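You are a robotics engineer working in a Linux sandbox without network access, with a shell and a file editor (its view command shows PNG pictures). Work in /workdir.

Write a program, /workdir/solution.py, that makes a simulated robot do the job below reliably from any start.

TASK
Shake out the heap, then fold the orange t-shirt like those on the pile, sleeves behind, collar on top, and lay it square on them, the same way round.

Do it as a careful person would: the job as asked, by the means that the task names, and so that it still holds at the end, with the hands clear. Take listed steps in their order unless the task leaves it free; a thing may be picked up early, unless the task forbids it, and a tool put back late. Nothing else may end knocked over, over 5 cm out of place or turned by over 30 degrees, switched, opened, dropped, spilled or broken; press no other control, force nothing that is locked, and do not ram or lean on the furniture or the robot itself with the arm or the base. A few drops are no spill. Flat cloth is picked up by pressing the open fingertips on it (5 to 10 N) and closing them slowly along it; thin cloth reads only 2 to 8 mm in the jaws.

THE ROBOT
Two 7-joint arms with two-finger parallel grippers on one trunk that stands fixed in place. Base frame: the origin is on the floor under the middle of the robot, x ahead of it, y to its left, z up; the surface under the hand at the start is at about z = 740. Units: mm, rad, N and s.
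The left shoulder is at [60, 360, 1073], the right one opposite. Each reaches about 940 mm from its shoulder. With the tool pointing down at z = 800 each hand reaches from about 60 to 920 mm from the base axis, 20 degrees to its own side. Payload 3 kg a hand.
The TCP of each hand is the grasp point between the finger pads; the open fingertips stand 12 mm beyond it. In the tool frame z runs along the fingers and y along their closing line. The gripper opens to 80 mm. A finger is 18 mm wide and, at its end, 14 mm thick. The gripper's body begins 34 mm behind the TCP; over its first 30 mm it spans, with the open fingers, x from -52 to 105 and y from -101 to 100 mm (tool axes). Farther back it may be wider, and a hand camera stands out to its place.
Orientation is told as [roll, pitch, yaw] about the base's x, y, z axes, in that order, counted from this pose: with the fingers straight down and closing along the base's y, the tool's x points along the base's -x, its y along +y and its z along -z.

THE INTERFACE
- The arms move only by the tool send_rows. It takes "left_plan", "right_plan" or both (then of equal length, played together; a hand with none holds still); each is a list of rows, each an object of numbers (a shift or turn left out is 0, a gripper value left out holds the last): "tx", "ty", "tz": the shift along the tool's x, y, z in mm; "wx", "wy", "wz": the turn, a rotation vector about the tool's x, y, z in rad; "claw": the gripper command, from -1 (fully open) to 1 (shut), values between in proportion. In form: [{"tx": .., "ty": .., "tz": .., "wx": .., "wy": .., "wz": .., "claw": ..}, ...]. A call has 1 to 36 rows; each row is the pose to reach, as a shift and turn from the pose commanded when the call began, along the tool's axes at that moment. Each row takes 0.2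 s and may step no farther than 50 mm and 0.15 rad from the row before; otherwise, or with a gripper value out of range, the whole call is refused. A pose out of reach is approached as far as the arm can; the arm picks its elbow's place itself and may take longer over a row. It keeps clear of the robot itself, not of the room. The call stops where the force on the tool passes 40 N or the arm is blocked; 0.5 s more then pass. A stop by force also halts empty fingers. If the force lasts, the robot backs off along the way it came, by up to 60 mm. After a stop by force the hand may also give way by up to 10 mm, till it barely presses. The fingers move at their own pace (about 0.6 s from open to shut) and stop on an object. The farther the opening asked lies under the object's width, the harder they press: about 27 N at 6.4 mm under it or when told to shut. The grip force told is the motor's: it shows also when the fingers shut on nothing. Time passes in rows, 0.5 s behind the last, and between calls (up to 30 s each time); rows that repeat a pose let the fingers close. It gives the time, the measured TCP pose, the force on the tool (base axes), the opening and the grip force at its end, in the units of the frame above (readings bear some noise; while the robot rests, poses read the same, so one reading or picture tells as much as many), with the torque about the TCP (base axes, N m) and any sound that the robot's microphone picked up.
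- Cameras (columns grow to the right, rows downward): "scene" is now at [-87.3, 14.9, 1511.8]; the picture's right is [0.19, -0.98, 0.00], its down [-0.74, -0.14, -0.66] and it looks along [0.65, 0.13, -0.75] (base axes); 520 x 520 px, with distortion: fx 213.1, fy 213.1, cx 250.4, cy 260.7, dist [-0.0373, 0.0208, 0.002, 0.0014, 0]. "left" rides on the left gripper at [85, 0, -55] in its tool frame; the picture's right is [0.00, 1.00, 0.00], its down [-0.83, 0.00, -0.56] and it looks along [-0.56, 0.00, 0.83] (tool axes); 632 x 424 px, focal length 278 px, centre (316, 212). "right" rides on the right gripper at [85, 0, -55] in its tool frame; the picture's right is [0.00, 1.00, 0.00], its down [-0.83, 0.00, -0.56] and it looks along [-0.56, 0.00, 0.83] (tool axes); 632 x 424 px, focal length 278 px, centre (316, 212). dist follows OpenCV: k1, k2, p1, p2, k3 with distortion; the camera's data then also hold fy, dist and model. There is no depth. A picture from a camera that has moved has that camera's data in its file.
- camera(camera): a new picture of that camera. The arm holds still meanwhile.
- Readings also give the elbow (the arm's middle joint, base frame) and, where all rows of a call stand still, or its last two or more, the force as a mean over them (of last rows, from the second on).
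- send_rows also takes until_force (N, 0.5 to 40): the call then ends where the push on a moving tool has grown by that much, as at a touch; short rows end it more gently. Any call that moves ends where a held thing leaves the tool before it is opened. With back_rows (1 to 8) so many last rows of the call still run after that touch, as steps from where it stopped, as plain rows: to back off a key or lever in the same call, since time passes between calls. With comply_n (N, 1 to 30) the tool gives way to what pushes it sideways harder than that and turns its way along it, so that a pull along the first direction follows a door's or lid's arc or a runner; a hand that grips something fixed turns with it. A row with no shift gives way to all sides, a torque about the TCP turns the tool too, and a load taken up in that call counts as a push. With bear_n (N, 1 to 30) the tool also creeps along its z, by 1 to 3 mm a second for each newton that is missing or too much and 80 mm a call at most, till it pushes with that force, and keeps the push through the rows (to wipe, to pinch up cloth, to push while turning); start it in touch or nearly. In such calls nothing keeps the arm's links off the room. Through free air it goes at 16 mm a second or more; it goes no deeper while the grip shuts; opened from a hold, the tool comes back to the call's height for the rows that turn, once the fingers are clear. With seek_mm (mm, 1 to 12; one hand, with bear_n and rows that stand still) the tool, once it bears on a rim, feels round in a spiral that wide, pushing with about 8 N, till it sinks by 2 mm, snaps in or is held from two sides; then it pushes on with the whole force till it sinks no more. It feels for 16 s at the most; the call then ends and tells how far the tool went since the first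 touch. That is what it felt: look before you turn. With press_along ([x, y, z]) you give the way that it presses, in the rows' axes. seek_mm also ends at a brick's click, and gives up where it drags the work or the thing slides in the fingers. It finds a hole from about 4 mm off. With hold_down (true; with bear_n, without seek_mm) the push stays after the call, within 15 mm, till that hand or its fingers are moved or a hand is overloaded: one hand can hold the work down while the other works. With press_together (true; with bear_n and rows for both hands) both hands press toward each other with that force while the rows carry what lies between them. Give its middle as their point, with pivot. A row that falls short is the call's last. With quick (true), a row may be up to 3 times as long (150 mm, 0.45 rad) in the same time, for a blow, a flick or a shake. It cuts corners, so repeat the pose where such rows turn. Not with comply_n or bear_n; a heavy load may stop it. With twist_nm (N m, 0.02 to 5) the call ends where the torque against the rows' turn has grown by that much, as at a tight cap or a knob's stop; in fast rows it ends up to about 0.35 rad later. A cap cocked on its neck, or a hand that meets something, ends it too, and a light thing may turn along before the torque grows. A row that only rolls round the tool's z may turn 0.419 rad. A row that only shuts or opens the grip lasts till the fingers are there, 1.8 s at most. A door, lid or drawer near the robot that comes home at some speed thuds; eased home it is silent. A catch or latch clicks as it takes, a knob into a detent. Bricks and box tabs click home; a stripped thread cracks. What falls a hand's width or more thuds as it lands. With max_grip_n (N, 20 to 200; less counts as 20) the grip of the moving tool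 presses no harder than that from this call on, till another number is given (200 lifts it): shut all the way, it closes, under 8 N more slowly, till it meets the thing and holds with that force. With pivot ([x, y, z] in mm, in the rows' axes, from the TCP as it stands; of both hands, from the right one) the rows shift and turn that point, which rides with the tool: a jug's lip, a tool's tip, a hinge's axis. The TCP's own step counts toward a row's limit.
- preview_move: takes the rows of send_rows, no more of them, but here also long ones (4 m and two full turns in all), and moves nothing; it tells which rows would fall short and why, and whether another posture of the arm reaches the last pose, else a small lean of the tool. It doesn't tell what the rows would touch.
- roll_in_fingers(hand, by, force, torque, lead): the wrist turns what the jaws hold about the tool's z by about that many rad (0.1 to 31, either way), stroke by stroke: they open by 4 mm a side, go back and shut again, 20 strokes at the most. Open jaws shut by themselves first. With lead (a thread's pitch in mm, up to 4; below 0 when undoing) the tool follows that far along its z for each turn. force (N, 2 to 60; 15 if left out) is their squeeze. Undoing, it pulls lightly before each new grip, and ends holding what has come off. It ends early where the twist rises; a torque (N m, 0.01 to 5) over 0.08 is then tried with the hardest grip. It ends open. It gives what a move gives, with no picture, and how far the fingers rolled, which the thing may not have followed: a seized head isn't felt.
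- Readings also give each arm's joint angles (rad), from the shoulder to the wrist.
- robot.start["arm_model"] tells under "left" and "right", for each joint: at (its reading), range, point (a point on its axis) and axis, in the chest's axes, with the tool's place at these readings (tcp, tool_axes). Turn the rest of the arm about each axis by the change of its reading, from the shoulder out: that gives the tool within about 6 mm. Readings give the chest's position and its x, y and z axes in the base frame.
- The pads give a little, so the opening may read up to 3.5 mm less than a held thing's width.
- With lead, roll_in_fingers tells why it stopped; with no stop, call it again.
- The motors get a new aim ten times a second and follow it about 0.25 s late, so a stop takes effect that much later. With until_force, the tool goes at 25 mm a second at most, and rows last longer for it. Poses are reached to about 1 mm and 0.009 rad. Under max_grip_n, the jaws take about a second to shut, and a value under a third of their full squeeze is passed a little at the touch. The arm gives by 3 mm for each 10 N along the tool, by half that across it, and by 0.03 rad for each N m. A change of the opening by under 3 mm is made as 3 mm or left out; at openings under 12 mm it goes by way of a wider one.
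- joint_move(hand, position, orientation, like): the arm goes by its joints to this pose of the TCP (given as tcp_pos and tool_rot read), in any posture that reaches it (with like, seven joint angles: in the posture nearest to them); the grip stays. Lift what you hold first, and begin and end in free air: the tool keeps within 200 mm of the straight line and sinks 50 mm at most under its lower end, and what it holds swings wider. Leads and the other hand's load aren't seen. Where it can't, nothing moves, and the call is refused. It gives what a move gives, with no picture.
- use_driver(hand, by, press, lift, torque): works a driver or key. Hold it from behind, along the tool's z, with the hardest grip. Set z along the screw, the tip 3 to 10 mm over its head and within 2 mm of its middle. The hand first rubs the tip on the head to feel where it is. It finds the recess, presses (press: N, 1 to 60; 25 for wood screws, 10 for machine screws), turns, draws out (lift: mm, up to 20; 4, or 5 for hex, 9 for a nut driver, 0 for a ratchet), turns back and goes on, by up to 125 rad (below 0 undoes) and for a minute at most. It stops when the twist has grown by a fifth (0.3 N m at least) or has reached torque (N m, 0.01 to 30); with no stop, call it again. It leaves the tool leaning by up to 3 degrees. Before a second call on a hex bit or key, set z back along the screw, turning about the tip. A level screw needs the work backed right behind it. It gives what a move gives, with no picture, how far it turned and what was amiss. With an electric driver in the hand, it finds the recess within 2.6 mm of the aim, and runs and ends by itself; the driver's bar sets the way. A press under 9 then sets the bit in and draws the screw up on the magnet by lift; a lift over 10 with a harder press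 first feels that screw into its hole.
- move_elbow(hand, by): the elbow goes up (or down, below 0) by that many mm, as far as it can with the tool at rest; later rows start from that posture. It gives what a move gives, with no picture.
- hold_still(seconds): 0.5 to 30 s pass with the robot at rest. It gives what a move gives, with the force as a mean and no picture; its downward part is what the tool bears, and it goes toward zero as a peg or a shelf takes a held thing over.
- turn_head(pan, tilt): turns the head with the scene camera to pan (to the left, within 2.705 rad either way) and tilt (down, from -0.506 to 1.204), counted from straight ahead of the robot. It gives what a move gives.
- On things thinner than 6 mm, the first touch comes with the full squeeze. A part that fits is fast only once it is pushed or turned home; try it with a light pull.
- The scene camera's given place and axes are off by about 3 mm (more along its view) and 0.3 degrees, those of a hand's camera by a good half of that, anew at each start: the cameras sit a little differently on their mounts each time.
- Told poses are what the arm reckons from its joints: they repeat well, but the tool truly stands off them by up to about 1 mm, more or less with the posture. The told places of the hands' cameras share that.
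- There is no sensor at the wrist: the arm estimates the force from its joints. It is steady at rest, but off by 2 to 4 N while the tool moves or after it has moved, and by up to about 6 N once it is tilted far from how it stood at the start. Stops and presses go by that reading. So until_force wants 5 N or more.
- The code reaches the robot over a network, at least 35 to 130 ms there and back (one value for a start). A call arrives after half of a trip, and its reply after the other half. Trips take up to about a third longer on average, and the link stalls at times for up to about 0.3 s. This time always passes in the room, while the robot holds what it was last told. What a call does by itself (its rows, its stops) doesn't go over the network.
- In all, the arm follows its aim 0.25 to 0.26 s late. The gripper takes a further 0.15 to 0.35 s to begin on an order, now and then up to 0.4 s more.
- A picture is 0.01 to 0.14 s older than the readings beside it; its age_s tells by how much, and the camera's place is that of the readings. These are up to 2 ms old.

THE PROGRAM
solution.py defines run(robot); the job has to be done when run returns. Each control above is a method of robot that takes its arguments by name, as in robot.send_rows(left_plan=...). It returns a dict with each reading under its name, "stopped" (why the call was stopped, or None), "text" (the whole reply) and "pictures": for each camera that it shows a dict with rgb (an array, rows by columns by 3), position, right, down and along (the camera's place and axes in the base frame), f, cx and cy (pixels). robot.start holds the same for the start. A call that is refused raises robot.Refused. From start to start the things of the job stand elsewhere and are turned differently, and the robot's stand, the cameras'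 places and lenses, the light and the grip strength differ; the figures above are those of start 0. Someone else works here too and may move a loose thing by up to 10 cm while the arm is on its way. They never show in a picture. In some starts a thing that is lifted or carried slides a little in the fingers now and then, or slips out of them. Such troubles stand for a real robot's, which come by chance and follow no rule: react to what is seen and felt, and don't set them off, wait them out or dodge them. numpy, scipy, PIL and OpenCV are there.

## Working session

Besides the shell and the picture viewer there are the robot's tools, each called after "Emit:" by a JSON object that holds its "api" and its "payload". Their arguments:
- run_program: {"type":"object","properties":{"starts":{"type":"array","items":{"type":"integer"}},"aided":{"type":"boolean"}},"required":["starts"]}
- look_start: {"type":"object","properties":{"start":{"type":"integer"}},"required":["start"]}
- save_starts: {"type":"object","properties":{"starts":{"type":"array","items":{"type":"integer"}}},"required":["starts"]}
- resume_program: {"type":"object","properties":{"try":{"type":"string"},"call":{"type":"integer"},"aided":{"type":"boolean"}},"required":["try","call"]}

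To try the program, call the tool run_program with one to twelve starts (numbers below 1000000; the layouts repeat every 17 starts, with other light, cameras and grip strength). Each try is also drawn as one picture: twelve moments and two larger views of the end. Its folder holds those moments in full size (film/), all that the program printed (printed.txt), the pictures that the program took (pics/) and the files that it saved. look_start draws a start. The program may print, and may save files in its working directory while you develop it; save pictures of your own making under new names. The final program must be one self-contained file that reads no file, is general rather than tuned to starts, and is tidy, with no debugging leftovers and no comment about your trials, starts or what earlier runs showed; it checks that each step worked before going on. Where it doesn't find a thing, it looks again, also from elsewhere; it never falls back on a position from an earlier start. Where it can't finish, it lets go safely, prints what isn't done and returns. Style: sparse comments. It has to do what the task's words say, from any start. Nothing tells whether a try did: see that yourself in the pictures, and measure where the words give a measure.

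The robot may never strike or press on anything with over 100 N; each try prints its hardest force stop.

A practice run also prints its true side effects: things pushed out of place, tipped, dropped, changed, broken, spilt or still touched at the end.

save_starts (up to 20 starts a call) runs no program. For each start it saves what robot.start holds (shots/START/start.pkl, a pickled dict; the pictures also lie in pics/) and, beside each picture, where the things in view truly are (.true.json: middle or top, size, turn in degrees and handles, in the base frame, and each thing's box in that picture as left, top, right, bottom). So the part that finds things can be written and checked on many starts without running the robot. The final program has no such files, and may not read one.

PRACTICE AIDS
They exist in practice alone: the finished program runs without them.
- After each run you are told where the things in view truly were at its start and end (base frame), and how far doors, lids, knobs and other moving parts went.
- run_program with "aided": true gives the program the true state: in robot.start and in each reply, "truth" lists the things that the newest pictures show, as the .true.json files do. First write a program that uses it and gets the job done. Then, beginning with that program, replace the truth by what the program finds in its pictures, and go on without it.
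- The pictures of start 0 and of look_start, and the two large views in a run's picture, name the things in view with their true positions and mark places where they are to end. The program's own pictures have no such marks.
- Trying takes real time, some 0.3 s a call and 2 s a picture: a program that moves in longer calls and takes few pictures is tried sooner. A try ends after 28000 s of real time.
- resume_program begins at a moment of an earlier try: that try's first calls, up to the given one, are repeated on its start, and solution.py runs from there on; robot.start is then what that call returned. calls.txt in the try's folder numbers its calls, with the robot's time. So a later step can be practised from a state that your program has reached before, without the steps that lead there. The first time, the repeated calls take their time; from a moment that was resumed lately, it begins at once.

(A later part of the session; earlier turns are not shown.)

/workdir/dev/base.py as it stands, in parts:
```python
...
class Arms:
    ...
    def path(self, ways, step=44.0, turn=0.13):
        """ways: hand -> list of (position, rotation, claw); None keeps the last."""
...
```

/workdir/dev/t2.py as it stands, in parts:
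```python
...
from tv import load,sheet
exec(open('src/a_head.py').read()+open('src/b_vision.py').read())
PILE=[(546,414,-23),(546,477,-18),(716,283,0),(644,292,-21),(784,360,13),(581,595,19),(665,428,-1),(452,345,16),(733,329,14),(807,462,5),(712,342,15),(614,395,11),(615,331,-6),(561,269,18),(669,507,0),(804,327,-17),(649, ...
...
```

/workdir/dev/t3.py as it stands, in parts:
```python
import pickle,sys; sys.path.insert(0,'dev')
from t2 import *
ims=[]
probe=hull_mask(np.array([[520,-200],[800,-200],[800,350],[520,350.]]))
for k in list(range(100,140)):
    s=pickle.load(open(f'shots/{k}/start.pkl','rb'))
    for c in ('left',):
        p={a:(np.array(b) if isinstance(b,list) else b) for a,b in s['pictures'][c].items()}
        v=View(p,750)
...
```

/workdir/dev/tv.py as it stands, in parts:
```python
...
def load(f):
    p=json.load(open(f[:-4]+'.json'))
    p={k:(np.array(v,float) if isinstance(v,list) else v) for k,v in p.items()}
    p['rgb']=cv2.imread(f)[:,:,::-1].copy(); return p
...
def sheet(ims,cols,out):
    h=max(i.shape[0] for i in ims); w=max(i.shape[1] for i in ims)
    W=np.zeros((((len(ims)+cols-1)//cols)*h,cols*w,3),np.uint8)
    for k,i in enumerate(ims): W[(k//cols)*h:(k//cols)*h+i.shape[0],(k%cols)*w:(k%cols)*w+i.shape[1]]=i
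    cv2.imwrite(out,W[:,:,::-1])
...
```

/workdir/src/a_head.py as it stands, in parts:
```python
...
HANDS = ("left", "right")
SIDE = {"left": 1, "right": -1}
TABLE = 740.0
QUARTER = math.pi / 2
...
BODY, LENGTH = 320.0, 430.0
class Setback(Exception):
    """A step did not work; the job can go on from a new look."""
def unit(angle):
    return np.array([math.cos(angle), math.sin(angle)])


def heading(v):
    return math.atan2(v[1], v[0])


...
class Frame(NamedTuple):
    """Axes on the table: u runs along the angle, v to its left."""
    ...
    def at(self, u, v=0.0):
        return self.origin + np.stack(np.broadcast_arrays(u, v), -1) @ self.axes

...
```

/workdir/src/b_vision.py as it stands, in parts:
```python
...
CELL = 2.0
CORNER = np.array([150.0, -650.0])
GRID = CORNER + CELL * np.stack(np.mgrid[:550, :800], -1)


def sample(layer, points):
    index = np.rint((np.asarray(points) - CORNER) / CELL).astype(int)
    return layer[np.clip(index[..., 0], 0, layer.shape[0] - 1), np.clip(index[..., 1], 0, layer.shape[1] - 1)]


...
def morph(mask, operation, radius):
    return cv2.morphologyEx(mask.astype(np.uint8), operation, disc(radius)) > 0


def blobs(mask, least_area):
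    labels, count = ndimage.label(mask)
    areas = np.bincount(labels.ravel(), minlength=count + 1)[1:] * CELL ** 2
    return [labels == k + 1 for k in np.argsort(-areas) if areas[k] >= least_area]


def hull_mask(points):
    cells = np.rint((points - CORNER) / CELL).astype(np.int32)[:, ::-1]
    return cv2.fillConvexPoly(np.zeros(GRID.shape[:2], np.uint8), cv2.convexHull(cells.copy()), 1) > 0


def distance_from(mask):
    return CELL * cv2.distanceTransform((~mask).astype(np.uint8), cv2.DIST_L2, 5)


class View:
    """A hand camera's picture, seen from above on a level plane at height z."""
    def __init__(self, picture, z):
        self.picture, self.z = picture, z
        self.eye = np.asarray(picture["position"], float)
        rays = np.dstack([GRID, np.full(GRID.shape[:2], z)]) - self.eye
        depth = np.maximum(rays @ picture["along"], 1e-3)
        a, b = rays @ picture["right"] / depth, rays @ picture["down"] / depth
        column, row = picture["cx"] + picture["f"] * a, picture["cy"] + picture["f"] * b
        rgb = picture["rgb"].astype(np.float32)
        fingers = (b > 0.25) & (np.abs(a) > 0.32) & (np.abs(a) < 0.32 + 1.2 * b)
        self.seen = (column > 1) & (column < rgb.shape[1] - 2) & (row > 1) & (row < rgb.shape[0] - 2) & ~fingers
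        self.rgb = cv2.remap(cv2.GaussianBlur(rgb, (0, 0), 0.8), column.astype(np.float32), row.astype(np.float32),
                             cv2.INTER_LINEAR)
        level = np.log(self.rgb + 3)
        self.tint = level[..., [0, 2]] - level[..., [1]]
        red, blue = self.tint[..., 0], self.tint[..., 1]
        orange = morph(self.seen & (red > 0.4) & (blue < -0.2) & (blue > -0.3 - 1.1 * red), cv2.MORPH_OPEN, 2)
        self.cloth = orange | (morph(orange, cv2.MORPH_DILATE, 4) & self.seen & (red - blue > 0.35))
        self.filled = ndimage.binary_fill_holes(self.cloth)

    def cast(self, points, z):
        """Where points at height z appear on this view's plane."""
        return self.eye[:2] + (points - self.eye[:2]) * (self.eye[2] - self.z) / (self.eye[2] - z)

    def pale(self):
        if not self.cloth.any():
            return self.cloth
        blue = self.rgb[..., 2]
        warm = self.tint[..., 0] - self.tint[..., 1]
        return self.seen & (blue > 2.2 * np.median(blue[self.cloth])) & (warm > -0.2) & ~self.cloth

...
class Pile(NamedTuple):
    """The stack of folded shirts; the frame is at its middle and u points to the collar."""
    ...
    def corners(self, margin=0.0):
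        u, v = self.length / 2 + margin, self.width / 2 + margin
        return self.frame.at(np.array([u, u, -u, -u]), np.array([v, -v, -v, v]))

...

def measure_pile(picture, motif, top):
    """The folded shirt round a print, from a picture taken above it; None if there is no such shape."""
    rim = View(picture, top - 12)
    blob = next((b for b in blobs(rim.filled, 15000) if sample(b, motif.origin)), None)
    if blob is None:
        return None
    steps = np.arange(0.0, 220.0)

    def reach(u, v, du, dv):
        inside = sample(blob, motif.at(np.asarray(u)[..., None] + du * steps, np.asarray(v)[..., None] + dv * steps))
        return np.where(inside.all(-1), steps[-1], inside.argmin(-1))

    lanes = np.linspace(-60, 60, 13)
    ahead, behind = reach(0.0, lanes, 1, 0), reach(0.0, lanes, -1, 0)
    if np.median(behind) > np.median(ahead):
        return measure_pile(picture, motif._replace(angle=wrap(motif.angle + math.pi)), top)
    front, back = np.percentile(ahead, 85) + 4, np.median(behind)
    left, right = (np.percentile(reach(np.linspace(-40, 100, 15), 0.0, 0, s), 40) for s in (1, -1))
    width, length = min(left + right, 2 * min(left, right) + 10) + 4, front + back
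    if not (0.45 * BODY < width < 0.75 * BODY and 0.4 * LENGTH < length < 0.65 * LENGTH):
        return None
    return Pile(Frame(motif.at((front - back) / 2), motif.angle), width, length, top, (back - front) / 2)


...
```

View /workdir/v/s.png

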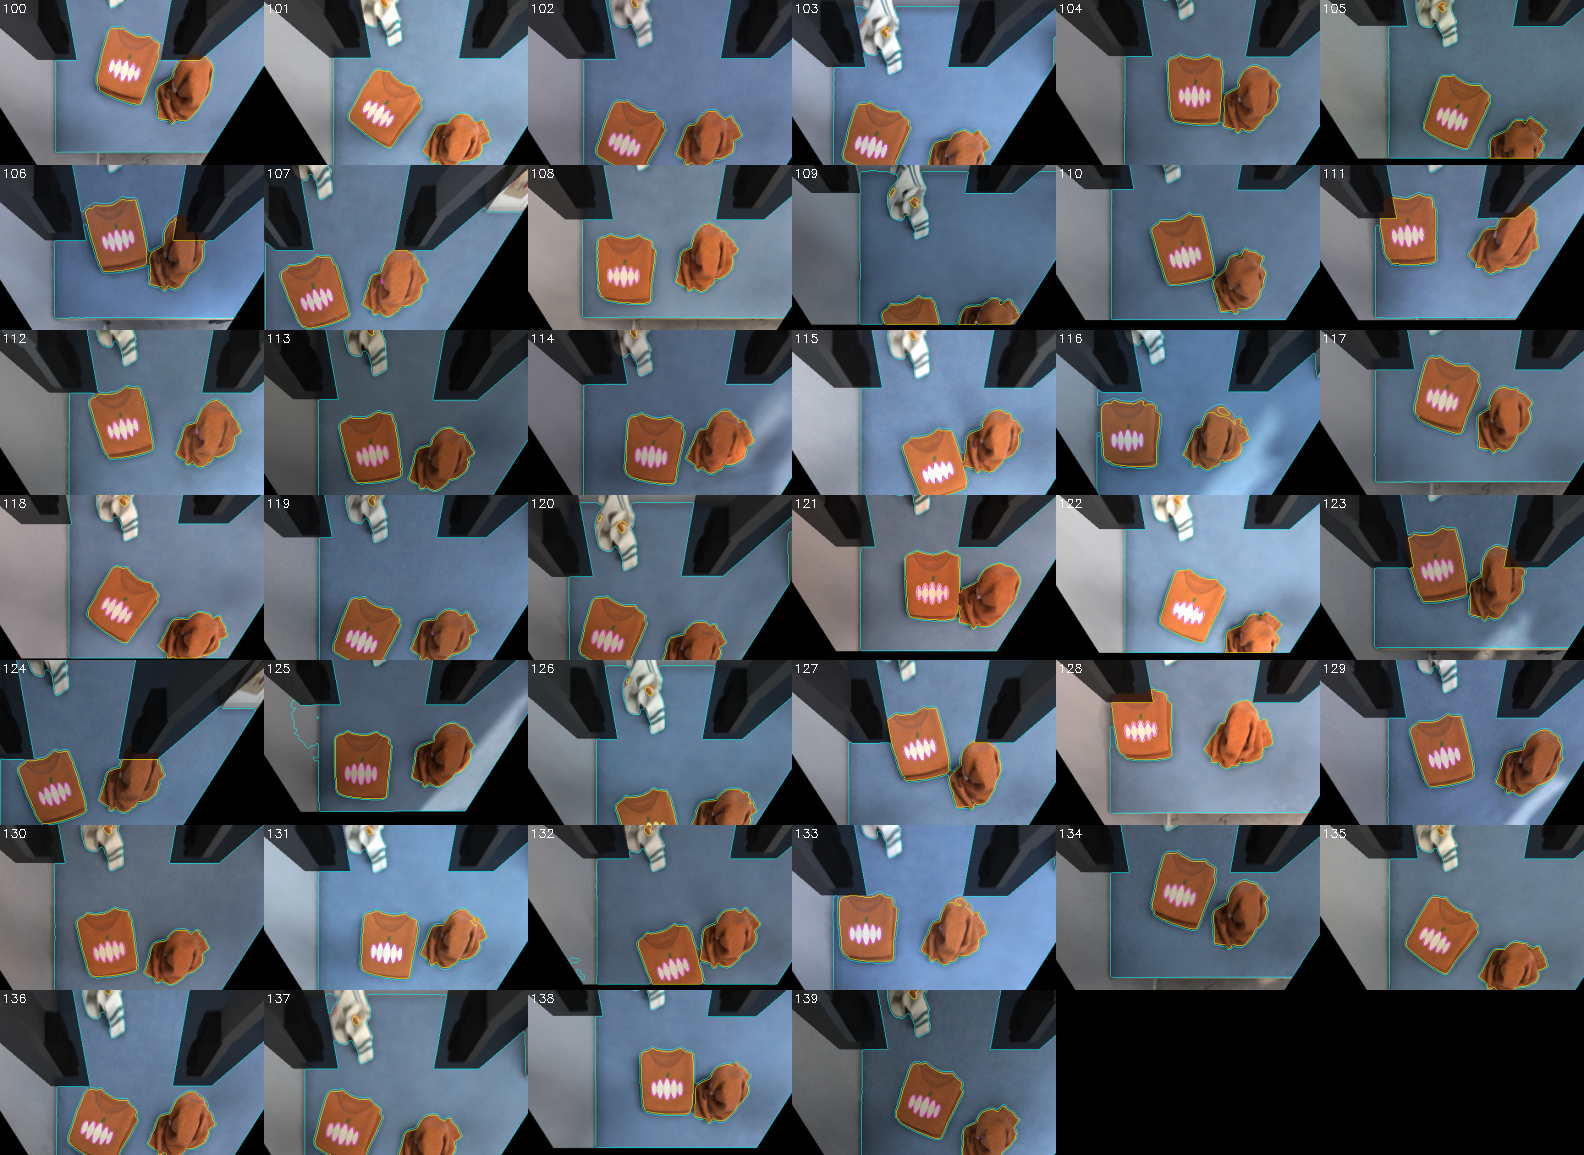

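```bash
cd /workdir; python3 - <<'E'
s=open('src/b_vision.py').read()
old=s[s.index("        level = np.log(self.rgb + 3)"):s.index("        self.filled = ")]
new='''        level = np.log(self.rgb + 3)
        self.tint = level[..., [0, 2]] - level[..., [1]]
        sure = self.orange()
        if sure.sum() * CELL ** 2 > 4000:
            self.tint -= np.clip(np.median(self.tint[sure], 0) - ORANGE, -0.13, 0.13)
        sure = morph(self.orange(), cv2.MORPH_OPEN, 2)
        self.warmth = self.tint[..., 0] - self.tint[..., 1]
        self.cloth = sure | (morph(sure, cv2.MORPH_DILATE, 4) & self.seen & (self.warmth > 0.35))
'''
s=s.replace(old,new)
s=s.replace('''    def cast(self, points, z):''','''    def orange(self):
        red, blue = self.tint[..., 0], self.tint[..., 1]
        return self.seen & (red > 0.39) & (blue < -0.2) & (blue > -0.3 - 1.1 * red)

    def cast(self, points, z):''')
s=s.replace('''        warm = self.tint[..., 0] - self.tint[..., 1]
        return self.seen & (blue > 2.2 * np.median(blue[self.cloth])) & (warm > -0.2) & ~self.cloth''','''        return self.seen & (blue > 2.0 * np.median(blue[self.cloth])) & (self.warmth > -0.2) & ~self.cloth''')
s=s.replace('''GRID = CORNER + CELL * np.stack(np.mgrid[:550, :800], -1)
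''','''GRID = CORNER + CELL * np.stack(np.mgrid[:550, :800], -1)
ORANGE = np.array([0.56, -0.5])  # log(red / green), log(blue / green)
''')
s=s.replace('''def measure_pile(picture, motif, top):
    """The folded shirt round a print, from a picture taken above it; None if there is no such shape."""
    rim = View(picture, top - 12)''','''def measure_pile(picture, motif, top):
    """The folded shirt round a print, from a picture taken above it; None if there is no such shape."""
    rim = View(picture, top - 16)''')
open('src/b_vision.py','w').write(s)
E
cat > src/c_arms.py <<'E'

# ---------------------------------------------------------------- moving

DOWN = np.diag([-1.0, 1.0, -1.0])
SHOULDER = {"left": np.array([60.0, 360.0, 1073.0]), "right": np.array([60.0, -360.0, 1073.0])}
SPAN = 702.0
CAMERA = np.array([85.0, 0.0, -55.0])
CAMERA_TILT = 0.594
TOUCH = TABLE + 15


def pose(point, z, yaw=0.0, pitch=0.0):
    """A pose is x, y, z, yaw, pitch, roll. Pitch leans the hand without tilting the fingers' closing line."""
    return np.array([point[0], point[1], z, yaw, pitch, 0.0])


def placed(old, point=None, z=None):
    return np.r_[old[:2] if point is None else point, old[2] if z is None else z, old[3:]]


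def rotation(p):
    return Rotation.from_euler("xyz", p[[5, 4, 3]]).as_matrix() @ DOWN


def in_reach(hand, p):
    fingers = rotation(p)[:, 2]
    wrist = p[:3] - 207 * fingers - SHOULDER[hand]
    along = wrist @ fingers
    return math.hypot(math.sqrt(wrist @ wrist - along ** 2) - 88, along) <= SPAN


def leaned(hand, p):
    """The pose, leaned towards the shoulder as far as it takes to reach it."""
    home = unit(heading(SHOULDER[hand][:2] - p[:2]) - p[3])
    for lean in np.arange(0, 0.61, 0.03):
        tried = p + lean * np.array([0, 0, 0, 0, home[0], -home[1]])
        if in_reach(hand, tried):
            break
    return tried


REST = {"left": pose((480, 300), 1060), "right": pose((440, -340), 1080)}


class Arms:
    """Moves by ways: for each hand a list of poses, all lists of one length."""

    def __init__(self, robot):
        self.robot, self.now = robot, dict(robot.start)

    def call(self, control, **arguments):
        try:
            reply = getattr(self.robot, control)(**arguments)
        except self.robot.Refused as refusal:
            raise Setback(f"{control} was refused: {refusal}") from None
        self.now.update(reply)
        return reply

    def pose(self, hand):
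        return np.r_[self.now[hand + "_tcp_pos"], self.now[hand + "_tool_rot"][::-1]]

    def width(self, hand):
        return self.now[hand + "_width"]

    def holds(self, hand):
        return 0.8 < self.width(hand) < 14

    def picture(self, hand):
        return self.call("camera", camera=hand)["pictures"][hand]

    def plans(self, tracks, openings=None):
        plans = {}
        for hand, track in tracks.items():
            here = self.pose(hand)
            axes = rotation(here)
            rows = plans[hand + "_plan"] = []
            for k, p in enumerate(track):
                values = np.r_[(p[:3] - here[:3]) @ axes, Rotation.from_matrix(axes.T @ rotation(p)).as_rotvec()]
                rows.append(dict(zip(("tx", "ty", "tz", "wx", "wy", "wz"), map(float, values))))
                if openings is not None:
                    rows[-1]["claw"] = float(1 - openings[k] / 40)
        return plans

    def tracks(self, ways, step, turn):
        tracks = {hand: [self.pose(hand)] for hand in ways}
        for goals in zip(*ways.values()):
            legs = {hand: (tracks[hand][-1], leaned(hand, goal)) for hand, goal in zip(ways, goals)}
            count = max(max(np.linalg.norm((b - a)[:3]) / step, np.linalg.norm((b - a)[3:]) / turn)
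                        for a, b in legs.values())
            for hand, (a, b) in legs.items():
                tracks[hand] += list(np.linspace(a, b, max(1, math.ceil(count)) + 1)[1:])
        return {hand: track[1:] for hand, track in tracks.items()}

    def fits(self, ways):
        rows = self.plans({hand: [leaned(hand, p) for p in way] for hand, way in ways.items()})
        try:
            return "fall short" not in self.robot.preview_move(**rows)["text"]
        except self.robot.Refused:
            return False

    def play(self, tracks, openings=None, **options):
        return self.call("send_rows", **self.plans(tracks, openings), **options)["stopped"]

    def go(self, ways, opening=None, step=44.0, until_force=None):
        """Follow the ways; with until_force, return whether a touch ended them."""
        tracks = self.tracks(ways, step, 0.125)
        options = {"until_force": until_force} if until_force else {}
        for first in range(0, len(next(iter(tracks.values()))), 36):
            part = {hand: track[first:first + 36] for hand, track in tracks.items()}
            stopped = self.play(part, None if opening is None else [opening] * 36, **options)
            if stopped and until_force:
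                return True
            if stopped:
                raise Setback(stopped)
            if any(np.linalg.norm(self.pose(hand)[:3] - track[-1][:3]) > 20 for hand, track in part.items()):
                raise Setback("a hand fell short of its goal")
        return False

    def bear(self, hands, force, opening, rows=3):
        self.play({hand: [self.pose(hand)] * rows for hand in hands}, [opening] * rows, bear_n=force)

    def set_opening(self, hands, opening):
        self.play({hand: [self.pose(hand)] for hand in hands}, [opening])

    def raise_elbows(self):
        for hand in HANDS:
            if abs(self.now[hand + "_joint angles"][2]) > 0.3:
                self.call("move_elbow", hand=hand, by=200)

E
cat > src/d_plan.py <<'E'

# ---------------------------------------------------------------- planning

# The underside of a hand in its tool frame: fingertips, palm, the box behind it and the camera's stalk.
UNDERSIDE = np.array([(x, s * y, z) for s in (1, -1) for x, y, z in (
    (9, 32, 12), (-9, 32, 12), (0, 0, 12), (20, 100, -34), (-20, 100, -34), (31, 65, -34), (-31, 65, -34),
    (31, 30, -34), (-52, 22, -40), (72, 25, -43), (107, 25, -43))], float)


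class Grip(NamedTuple):
    """Where a hand comes down, and how it shifts while it closes so as not to drag the cloth."""
    pose: np.ndarray
    shift: np.ndarray
    cost: float

    @property
    def closed(self):
        return placed(self.pose, self.pose[:2] + self.shift)


class Room:
    """What is known of the table: its free surface, its near edge and the pile."""

    def __init__(self, hands):
        middle = np.mean(hands, 0)[:2]
        self.probe = np.all(np.abs(GRID - middle) < (130, 280), -1)
        self.free = np.zeros(GRID.shape[:2], bool)
        self.edge = self.pile = self.from_things = self.from_pile = None

    def note(self, view):
        surface = np.logical_or.reduce([view.table(self.probe | self.free), *blobs(view.filled, 8000)])
        seen = morph(view.seen, cv2.MORPH_ERODE, 8)
        self.free[seen] = morph(surface, cv2.MORPH_CLOSE, 10)[seen]
        if self.edge is not None:
            self.from_things = distance_from(morph(~self.free & (GRID[..., 0] > self.edge + 12), cv2.MORPH_OPEN, 4))

    def find_edge(self):
        top = blobs(self.free, 50000)
        if not top:
            raise Setback("no table in sight")
        lanes = top[0][:, self.probe.any(0)]
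        self.edge = float(CORNER[0] + CELL * np.median(lanes.argmax(0)[lanes.any(0)]))

    def set_pile(self, pile):
        self.pile = pile
        self.from_pile = distance_from(hull_mask(pile.corners(4)))

    def space(self, points):
        return np.minimum(sample(self.from_things, points), sample(self.from_pile, points))

    def clearance(self, p):
        points = p[:3] + UNDERSIDE @ rotation(p).T
        pile = np.maximum(sample(self.from_pile, points[:, :2]), 3 * (points[:, 2] - self.pile.top))
        table = np.where(UNDERSIDE[:, 2] < 0, 3 * (points[:, 2] - TABLE), np.inf)
        return min(sample(self.from_things, points[:, :2]).min(), pile.min(), table.min())

    def grips(self, hand, point, yaw, pitch=0.0, outward=(0.0, 0.0), opening=0.0, z=TOUCH, twist=1.6):
        """The ways to pinch at a point that are in reach and clear of everything, nearest to the wish first."""
        found = []
        for turn, lean in itertools.product(np.linspace(-twist, twist, 13), (0, -0.15, -0.3, -0.42, 0.15, 0.3, 0.42)):
            p = pose(point, z, yaw + turn, lean)
            if not -3.0 < SIDE[hand] * p[3] < 1.9 or not in_reach(hand, p):
                continue
            clearance = self.clearance(p)
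            if clearance >= 9:
                closing = unit(p[3] + QUARTER)
                cost = abs(turn) + 2.5 * abs(lean - pitch) + 0.06 * max(0, 22 - clearance)
                found.append(Grip(p, -(opening / 2 - 1) * (closing @ outward) * closing, cost))
        return sorted(found, key=lambda grip: grip.cost)

    def layout(self):
        """Where to lay the shirt, hem far and collar near, with room for the hands; the frame is at the hem."""
        def patch(us, vs):
            return np.array([(u, s * v) for u in us for v in vs for s in (1, -1)], float)

        body = np.vstack([patch(range(-420, 11, 43), (0, 40, 80, 120, 155)), patch(range(-380, -259, 30), (205,))])
        hem_hands = np.vstack([patch((-60, -27, 25), (200, 255)), patch((90,), (0, 70, 150))])
        sleeve_across = np.vstack([patch((-360, -330, -300), (245, 290)), patch((-440,), (190,))])
        sleeve_along = np.vstack([patch(range(-430, -229, 40), (222,)), patch((-330,), (245,))])
        xs = np.arange(self.edge + LENGTH - 80, self.edge + LENGTH + 130, 5.0)
        hems = np.stack(np.meshgrid(xs, np.arange(-200, 330, 5.0)), -1).reshape(-1, 2)
        best = None
        for angle in (0.0, 0.1, -0.1, 0.2, -0.2):
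            axes = Frame(np.zeros(2), angle)
            body_gap, hem_gap, across_gap, along_gap = (
                self.space(hems[:, None] + axes.at(*points.T)).min(1)
                for points in (body, hem_hands, sleeve_across, sleeve_along))
            gap = np.minimum.reduce([body_gap, hem_gap, np.maximum(across_gap, np.minimum(along_gap, 30))])
            reach = np.max([np.linalg.norm(hems + axes.at(-27, SIDE[hand] * 48) - SHOULDER[hand][:2], axis=1)
                            for hand in HANDS], 0)
            overhang = np.maximum(0, self.edge + 20 - (hems[:, 0] - LENGTH))
            score = (np.minimum(gap, 45) - 0.25 * overhang - 0.1 * np.maximum(0, reach - 760)
                     - 3 * np.maximum(0, reach - 838) - 25 * abs(angle) - 0.02 * np.abs(hems[:, 1]))
            k = score.argmax()
            if best is None or score[k] > best[0]:
                best = score[k], Frame(hems[k], angle)
        return best[1]

E
cat > dev/t4.py <<'E'
import sys,glob,time; sys.path.insert(0,'dev')
from t2 import *
exec(open('src/c_arms.py').read()+open('src/d_plan.py').read())
ims=[]
for k in range(17):
    d=glob.glob(f'runs/02[34]_start{17+k}')[0]+'/pics/'; x,y,h=PILE[k]
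    room=Room([[618,311,0],[611,-130,0]])
    vs=[View(load(d+f+'.png'),743) for f in ('002_left','005_left','009_left','011_left')]
    for v in vs[2:]: room.note(v)
    room.find_edge(); room.note(vs[3])
    room.set_pile(Pile(Frame(np.array([x,y],float),math.radians(h)),188,229,782,-36))
    t0=time.time(); f=room.layout(); t1=time.time()-t0
    out=[]
    for s,far,near in ((1,'left','right'),(-1,'right','left')):
        for hand,u,v,pi in ((far,-27,152,-0.15),(near,-330,192,-0.35)):
            g=room.grips(hand,f.at(u,s*v),f.angle,pi)
            out.append('%s:%.2f/%.2f c%.0f'%(hand[0],g[0].pose[3]-f.angle,g[0].pose[4],room.clearance(g[0].pose)) if g else 'NONE')
    print(k,'edge',room.edge,'hem',f.origin,f.angle,'t%.1f'%t1,out)
    im=np.clip(np.where(vs[3].seen[...,None],vs[3].rgb,vs[2].rgb*vs[2].seen[...,None])*1.2,0,255).astype(np.uint8)
    im[room.from_things==0]//=2; im[...,0][room.from_things==0]+=80
    pts=f.at(*np.array([(0,161),(-260,161),(-260,205),(-350,205),(-430,55),(-430,-55),(-350,-205),(-260,-205),(-260,-161),(0,-161)],float).T)
    cv2.polylines(im,[np.rint((pts-CORNER)/CELL).astype(np.int32)[:,::-1].copy()],True,(255,255,0),2)
    ims.append(cv2.resize(np.ascontiguousarray(im[:450,50:700][::-1,::-1]),None,fx=0.5,fy=0.5,interpolation=cv2.INTER_AREA))
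sheet(ims,5,'v/s.png')
E
python3 dev/t4.py
```

```text
0 edge 342.0 hem [692.   0.] -0.1 t0.1 ['l:0.00/-0.15 c54', 'r:0.00/-0.30 c42', 'r:0.00/-0.15 c94', 'l:0.00/-0.30 c52']
1 edge 244.0 hem [694.  15.] -0.1 t0.1 ['l:0.00/-0.15 c86', 'r:0.00/-0.30 c73', 'r:0.00/-0.15 c53', 'l:-0.80/-0.30 c24']
2 edge 442.0 hem [862.   0.] 0.0 t0.1 ['NONE', 'r:0.00/-0.30 c46', 'NONE', 'l:0.00/-0.30 c30']
3 edge 344.0 hem [794.   0.] 0.0 t0.1 ['l:0.00/0.00 c21', 'r:0.00/-0.30 c28', 'r:0.00/-0.42 c10', 'l:0.00/-0.30 c37']
4 edge 494.0 hem [864.   0.] 0.0 t0.1 ['l:0.80/-0.30 c20', 'r:0.00/-0.30 c73', 'NONE', 'l:-0.27/-0.30 c21']
5 edge 394.0 hem [844.   0.] 0.0 t0.1 ['l:0.80/-0.15 c27', 'r:0.00/-0.30 c73', 'NONE', 'NONE']
6 edge 500.0 hem [865.   0.] 0.0 t0.1 ['l:0.80/-0.42 c26', 'r:0.00/-0.30 c40', 'NONE', 'l:-0.27/-0.42 c24']
7 edge 246.0 hem [681. -50.] 0.0 t0.1 ['l:0.00/-0.15 c89', 'r:0.00/-0.30 c34', 'r:0.00/-0.15 c60', 'l:-1.07/-0.30 c24']
8 edge 448.0 hem [863.   0.] 0.0 t0.1 ['l:0.80/-0.30 c22', 'r:0.00/-0.30 c67', 'NONE', 'l:-0.80/-0.30 c23']
9 edge 496.0 hem [861.   0.] 0.0 t0.1 ['l:0.80/-0.30 c26', 'r:0.00/-0.30 c73', 'NONE', 'l:-0.27/-0.42 c22']
10 edge 394.0 hem [844.   0.] 0.0 t0.1 ['l:0.80/-0.15 c29', 'r:0.00/-0.30 c73', 'NONE', 'l:0.00/-0.30 c31']
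11 edge 344.0 hem [694. -10.] -0.2 t0.1 ['l:0.00/-0.15 c62', 'r:0.00/-0.30 c64', 'r:0.00/-0.15 c92', 'l:0.00/-0.30 c73']
12 edge 342.0 hem [792.   0.] 0.0 t0.1 ['l:0.00/0.00 c21', 'r:0.00/-0.30 c25', 'r:0.00/-0.42 c16', 'l:0.27/-0.30 c21']
13 edge 340.0 hem [790.   0.] 0.0 t0.1 ['l:0.00/0.00 c25', 'NONE', 'r:0.00/-0.42 c14', 'l:0.00/-0.30 c35']
14 edge 394.0 hem [844.   0.] 0.0 t0.1 ['l:0.53/-0.15 c18', 'r:0.00/-0.30 c73', 'NONE', 'l:-1.60/-0.42 c18']
15 edge 494.0 hem [864.   0.] 0.0 t0.1 ['NONE', 'r:0.00/-0.30 c73', 'NONE', 'l:-0.27/-0.42 c24']
16 edge 344.0 hem [794.   0.] 0.0 t0.1 ['l:0.00/0.00 c20', 'r:0.00/-0.30 c38', 'NONE', 'l:0.00/-0.30 c35']
```

View /workdir/v/s.png

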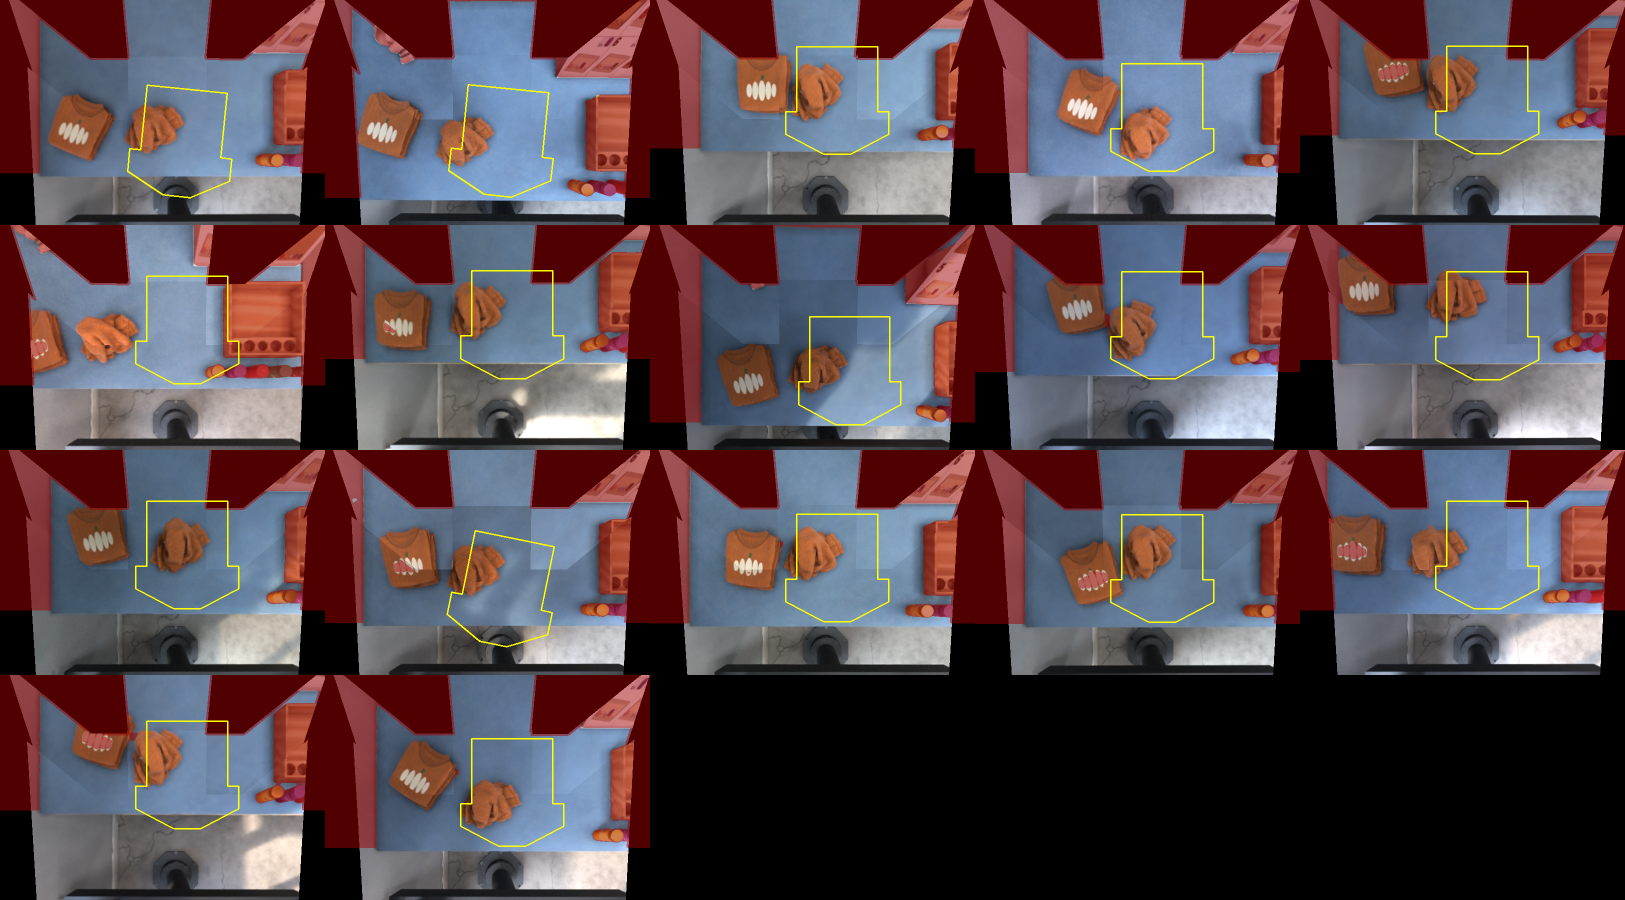

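```bash
cd /workdir; python3 - <<'E'
s=open('src/b_vision.py').read()
s=s.replace('''def distance_from(mask):
    return CELL * cv2.distanceTransform((~mask).astype(np.uint8), cv2.DIST_L2, 5)''','''def distance_from(mask):
    """Distance from a region, negative inside it."""
    outside, inside = (cv2.distanceTransform(m.astype(np.uint8), cv2.DIST_L2, 5) for m in (~mask, mask))
    return CELL * (outside - inside)''')
open('src/b_vision.py','w').write(s)
s=open('src/d_plan.py').read()
s=s.replace('''        if self.edge is not None:
            self.from_things = distance_from(morph(~self.free & (GRID[..., 0] > self.edge + 12), cv2.MORPH_OPEN, 4))
''','''        if self.pile:
            self.set_pile(self.pile)
''')
s=s.replace('''        self.from_pile = distance_from(hull_mask(pile.corners(4)))
''','''        self.from_pile = distance_from(hull_mask(pile.corners(4)))
        things = ~self.free & (GRID[..., 0] > self.edge + 12) & (self.from_pile > 25)
        self.from_things = distance_from(morph(things, cv2.MORPH_OPEN, 6))
''')
open('src/d_plan.py','w').write(s)
s=open('dev/t4.py').read()
s=s.replace("    for v in vs[2:]: room.note(v)\n    room.find_edge(); room.note(vs[3])\n","""    import pickle
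    st=pickle.load(open(f'shots/{k}/start.pkl','rb'))
    for c in HANDS: room.note(View({a:(np.array(b) if isinstance(b,list) else b) for a,b in st['pictures'][c].items()},743))
    for f in ('005_left','006_right'): room.note(View(load(d+f+'.png'),743))
    for v in vs[2:]: room.note(v)
    room.find_edge()
    room.free|=(GRID[...,0]>780)&(GRID[...,0]<room.edge+680)&(GRID[...,1]>[0,50,-50,-50,0,200,0,-50,0,0,-50,0,0,-50,50,0,-50][k]-200)&(GRID[...,1]<330)
""").replace("room.from_things==0","room.from_things<=0")
open('dev/t4.py','w').write(s)
E
python3 dev/t4.py
```

```text
0 edge 342.0 hem [792.  70.] 0.2 t0.1 ['l:0.00/-0.15 c57', 'r:0.00/-0.30 c62', 'r:0.00/-0.15 c50', 'l:0.00/-0.30 c42']
1 edge 244.0 hem [694.  15.] -0.1 t0.1 ['l:0.00/-0.15 c86', 'r:0.00/-0.30 c73', 'r:0.00/-0.15 c53', 'l:-0.80/-0.30 c24']
2 edge 442.0 hem [ 812. -100.] -0.1 t0.1 ['l:0.00/-0.15 c30', 'r:0.00/-0.30 c70', 'r:0.00/-0.15 c44', 'l:0.00/-0.42 c19']
3 edge 344.0 hem [799. -75.] -0.1 t0.1 ['l:0.00/-0.15 c38', 'r:0.00/-0.30 c30', 'r:0.00/-0.15 c54', 'l:0.53/-0.30 c27']
4 edge 494.0 hem [844. -30.] -0.2 t0.1 ['l:0.00/-0.30 c44', 'r:0.00/-0.30 c73', 'r:0.00/-0.15 c80', 'l:0.00/-0.30 c73']
5 edge 394.0 hem [779. 160.] -0.1 t0.1 ['l:0.00/-0.15 c125', 'NONE', 'r:0.00/-0.15 c54', 'l:-0.27/-0.42 c24']
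6 edge 500.0 hem [865.   0.] 0.0 t0.1 ['l:0.00/-0.15 c82', 'r:0.00/-0.30 c40', 'r:0.00/-0.15 c94', 'l:-0.27/-0.42 c24']
7 edge 246.0 hem [701. -80.] -0.1 t0.1 ['l:0.00/-0.15 c125', 'r:0.53/-0.30 c34', 'r:0.00/-0.15 c44', 'l:0.53/-0.30 c21']
8 edge 448.0 hem [808. -55.] -0.2 t0.1 ['l:0.00/-0.15 c43', 'r:0.00/-0.30 c66', 'r:0.00/-0.15 c48', 'l:0.00/-0.30 c55']
9 edge 496.0 hem [861.  15.] -0.2 t0.1 ['l:0.00/-0.30 c73', 'r:0.27/-0.30 c73', 'r:0.00/-0.15 c108', 'l:0.00/-0.30 c73']
10 edge 394.0 hem [789. -50.] -0.2 t0.1 ['l:0.00/-0.15 c50', 'r:0.00/-0.30 c66', 'r:0.00/-0.15 c98', 'l:0.00/-0.30 c55']
11 edge 344.0 hem [789.   0.] 0.0 t0.1 ['l:0.00/-0.15 c67', 'r:0.00/-0.30 c44', 'r:0.00/-0.15 c60', 'l:0.27/-0.30 c18']
12 edge 342.0 hem [797. -15.] 0.0 t0.1 ['l:0.00/-0.15 c22', 'r:0.00/-0.30 c34', 'r:0.00/-0.15 c41', 'l:0.27/-0.30 c20']
13 edge 340.0 hem [775. -90.] 0.0 t0.1 ['l:0.00/-0.15 c53', 'r:0.00/-0.30 c20', 'r:0.00/-0.15 c48', 'l:-1.33/-0.42 c14']
14 edge 394.0 hem [804. 110.] 0.0 t0.1 ['l:0.00/-0.15 c48', 'r:0.00/-0.30 c68', 'r:0.00/-0.15 c107', 'l:0.00/-0.30 c43']
15 edge 494.0 hem [844. -50.] 0.0 t0.1 ['l:0.00/-0.15 c24', 'r:0.00/-0.30 c73', 'r:0.00/-0.15 c44', 'l:0.00/-0.42 c10']
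16 edge 344.0 hem [799. -15.] -0.1 t0.1 ['l:0.00/-0.15 c28', 'r:0.00/-0.30 c28', 'r:0.00/-0.15 c80', 'l:0.00/-0.30 c52']
```

View /workdir/v/s.png

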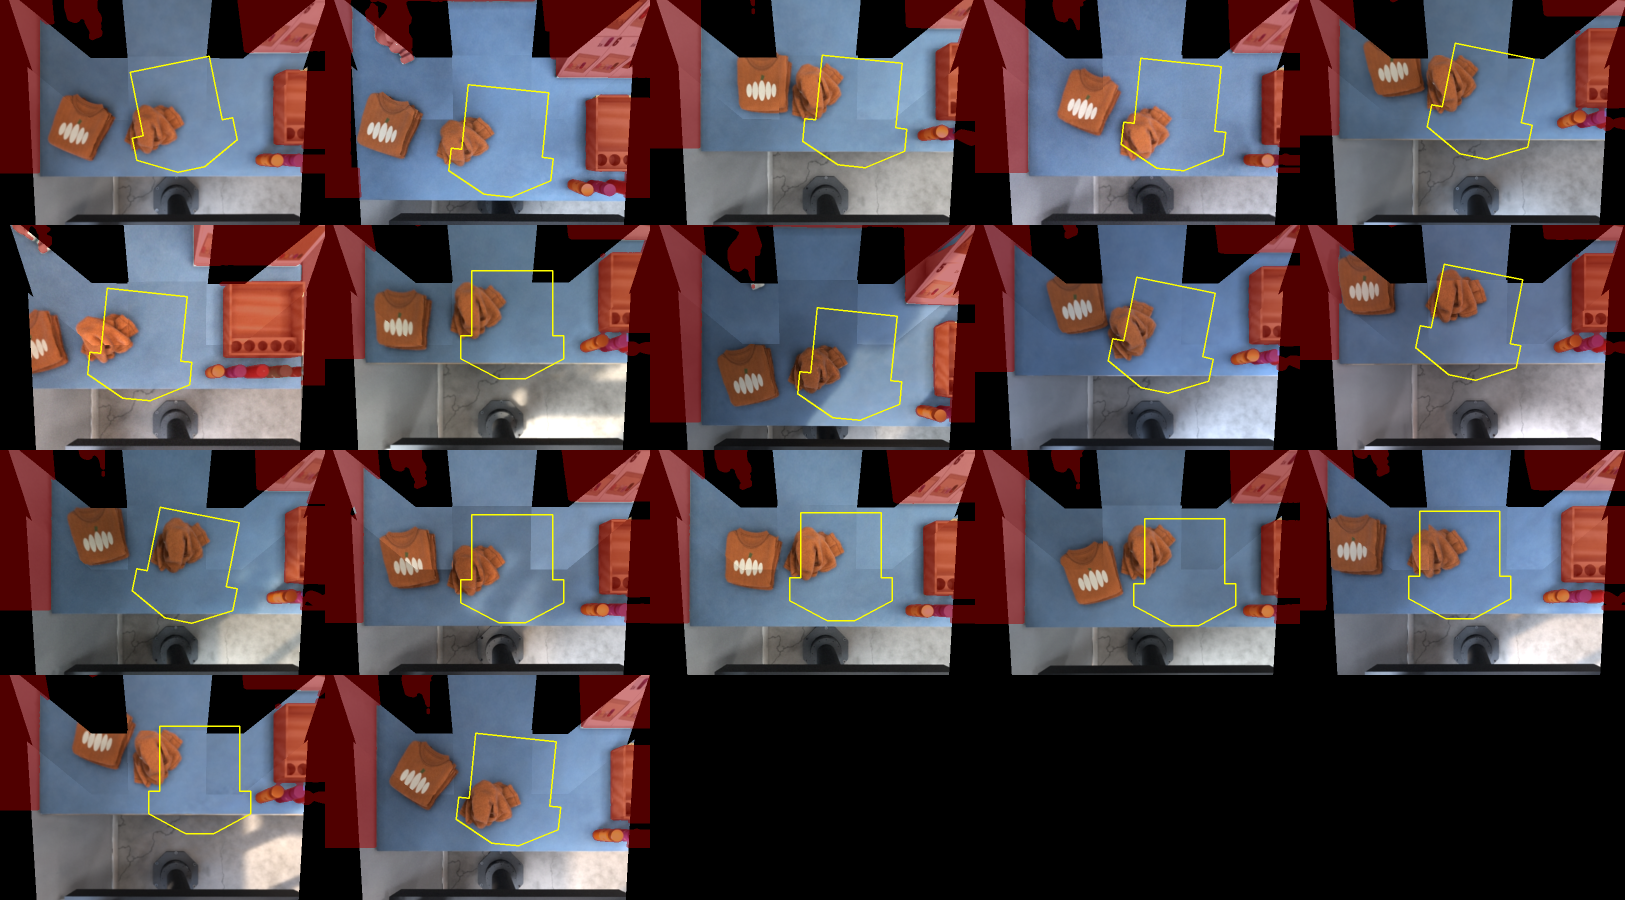

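```bash
cd /workdir; python3 - <<'E'
s=open('src/c_arms.py').read()
s=s.replace('SPAN = 702.0','SPAN = 712.0')
s=s.replace('''def in_reach(hand, p):
    fingers = rotation(p)[:, 2]
    wrist = p[:3] - 207 * fingers - SHOULDER[hand]
    along = wrist @ fingers
    return math.hypot(math.sqrt(wrist @ wrist - along ** 2) - 88, along) <= SPAN''','''def spare_reach(hand, p):
    fingers = rotation(p)[:, 2]
    wrist = p[:3] - 207 * fingers - SHOULDER[hand]
    along = wrist @ fingers
    return SPAN - math.hypot(math.sqrt(wrist @ wrist - along ** 2) - 88, along)''')
s=s.replace('''    for lean in np.arange(0, 0.61, 0.03):
        tried = p + lean * np.array([0, 0, 0, 0, home[0], -home[1]])
        if in_reach(hand, tried):
            break''','''    for lean in np.arange(0, 0.55, 0.03):
        tried = p + lean * np.array([0, 0, 0, 0, home[0], -home[1]])
        if spare_reach(hand, tried) >= (0 if lean == 0 else 6):
            break''')
open('src/c_arms.py','w').write(s)
s=open('src/d_plan.py').read()
s=s.replace('''            if not -3.0 < SIDE[hand] * p[3] < 1.9 or not in_reach(hand, p):
                continue
            clearance = self.clearance(p)
            if clearance >= 9:
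                closing = unit(p[3] + QUARTER)
                cost = abs(turn) + 2.5 * abs(lean - pitch) + 0.06 * max(0, 22 - clearance)''','''            spare, clearance = spare_reach(hand, p), self.clearance(p)
            if -3.0 < SIDE[hand] * p[3] < 1.9 and spare >= 0 and clearance >= 9:
                closing = unit(p[3] + QUARTER)
                cost = abs(turn) + 2.5 * abs(lean - pitch) + 0.06 * max(0, 22 - clearance) + 0.03 * max(0, 25 - spare)''')
old=s[s.index("            reach = np.max("):s.index("            k = score.argmax()")]
s=s.replace(old,'''            reach = np.max([np.linalg.norm(hems + axes.at(u, SIDE[hand] * v) - SHOULDER[hand][:2], axis=1)
                            for hand in HANDS for u, v in ((-27, 48), (-330, -215))], 0)
            overhang = np.maximum(0, self.edge + 20 - (hems[:, 0] - LENGTH) + 150 * abs(angle))
            score = (np.minimum(gap, 36) - 0.3 * overhang - 0.1 * np.maximum(0, reach - 770)
                     - 3 * np.maximum(0, reach - 838) - 40 * abs(angle) - 0.02 * np.abs(hems[:, 1]))
''')
s=s.replace("np.minimum(along_gap, 30)","np.minimum(along_gap, 26)")
open('src/d_plan.py','w').write(s)
E
python3 dev/t4.py
```

```text
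0 edge 342.0 hem [787.   0.] 0.0 t0.1 ['l:0.00/-0.15 c106', 'r:0.00/-0.30 c44', 'r:0.00/-0.15 c56', 'l:0.27/-0.30 c18']
1 edge 244.0 hem [689.  30.] 0.0 t0.1 ['l:0.00/-0.15 c68', 'r:0.00/-0.30 c73', 'r:0.00/-0.15 c50', 'l:0.27/-0.15 c12']
2 edge 442.0 hem [ 812. -100.] -0.1 t0.1 ['l:0.00/-0.15 c30', 'r:0.00/-0.30 c70', 'r:0.00/-0.15 c44', 'l:0.00/-0.42 c19']
3 edge 344.0 hem [809. -70.] -0.1 t0.1 ['l:0.00/-0.15 c42', 'r:0.00/-0.30 c22', 'r:0.00/-0.15 c50', 'l:0.27/-0.30 c21']
4 edge 494.0 hem [854. -20.] 0.0 t0.1 ['l:0.00/-0.15 c31', 'r:0.00/-0.30 c73', 'r:0.00/-0.15 c82', 'l:-0.27/-0.42 c22']
5 edge 394.0 hem [749. 180.] 0.0 t0.1 ['l:0.00/-0.15 c92', 'r:0.27/-0.42 c32', 'r:0.00/-0.15 c72', 'l:-0.27/-0.42 c23']
6 edge 500.0 hem [865.   0.] 0.0 t0.1 ['l:0.00/-0.30 c73', 'r:0.00/-0.30 c40', 'r:0.00/-0.30 c73', 'l:-0.27/-0.42 c24']
7 edge 246.0 hem [686. -50.] 0.0 t0.1 ['l:0.00/-0.15 c91', 'r:0.00/-0.30 c32', 'r:0.00/-0.15 c56', 'l:0.27/-0.30 c12']
8 edge 448.0 hem [823. -45.] -0.1 t0.1 ['l:0.00/-0.15 c32', 'r:0.00/-0.30 c73', 'r:0.00/-0.15 c52', 'l:-0.27/-0.30 c26']
9 edge 496.0 hem [861.   0.] 0.0 t0.1 ['l:0.00/-0.15 c111', 'r:0.00/-0.30 c73', 'r:0.00/-0.15 c86', 'l:-0.27/-0.42 c22']
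10 edge 394.0 hem [834. -30.] 0.0 t0.1 ['l:0.00/-0.15 c35', 'r:0.00/-0.30 c73', 'r:0.00/-0.15 c67', 'l:0.27/-0.30 c24']
11 edge 344.0 hem [794.   0.] 0.0 t0.1 ['l:0.00/-0.15 c68', 'r:0.00/-0.30 c38', 'r:0.00/-0.15 c56', 'l:0.27/-0.30 c21']
12 edge 342.0 hem [797. -15.] 0.0 t0.1 ['l:0.00/-0.15 c22', 'r:0.00/-0.30 c34', 'r:0.00/-0.15 c41', 'l:0.27/-0.30 c20']
13 edge 340.0 hem [775. -90.] 0.0 t0.1 ['l:0.00/-0.15 c53', 'r:0.00/-0.30 c20', 'r:0.00/-0.15 c48', 'l:-1.33/-0.42 c14']
14 edge 394.0 hem [814. 105.] 0.0 t0.1 ['l:0.00/-0.15 c52', 'r:0.00/-0.30 c58', 'r:0.00/-0.15 c96', 'l:0.00/-0.30 c38']
15 edge 494.0 hem [844. -50.] 0.0 t0.1 ['l:0.00/-0.15 c24', 'r:0.00/-0.30 c73', 'r:0.00/-0.15 c44', 'l:0.00/-0.42 c10']
16 edge 344.0 hem [829.   5.] 0.0 t0.1 ['l:0.00/-0.15 c18', 'r:0.00/-0.30 c34', 'r:0.00/-0.15 c41', 'l:0.00/-0.30 c62']
```

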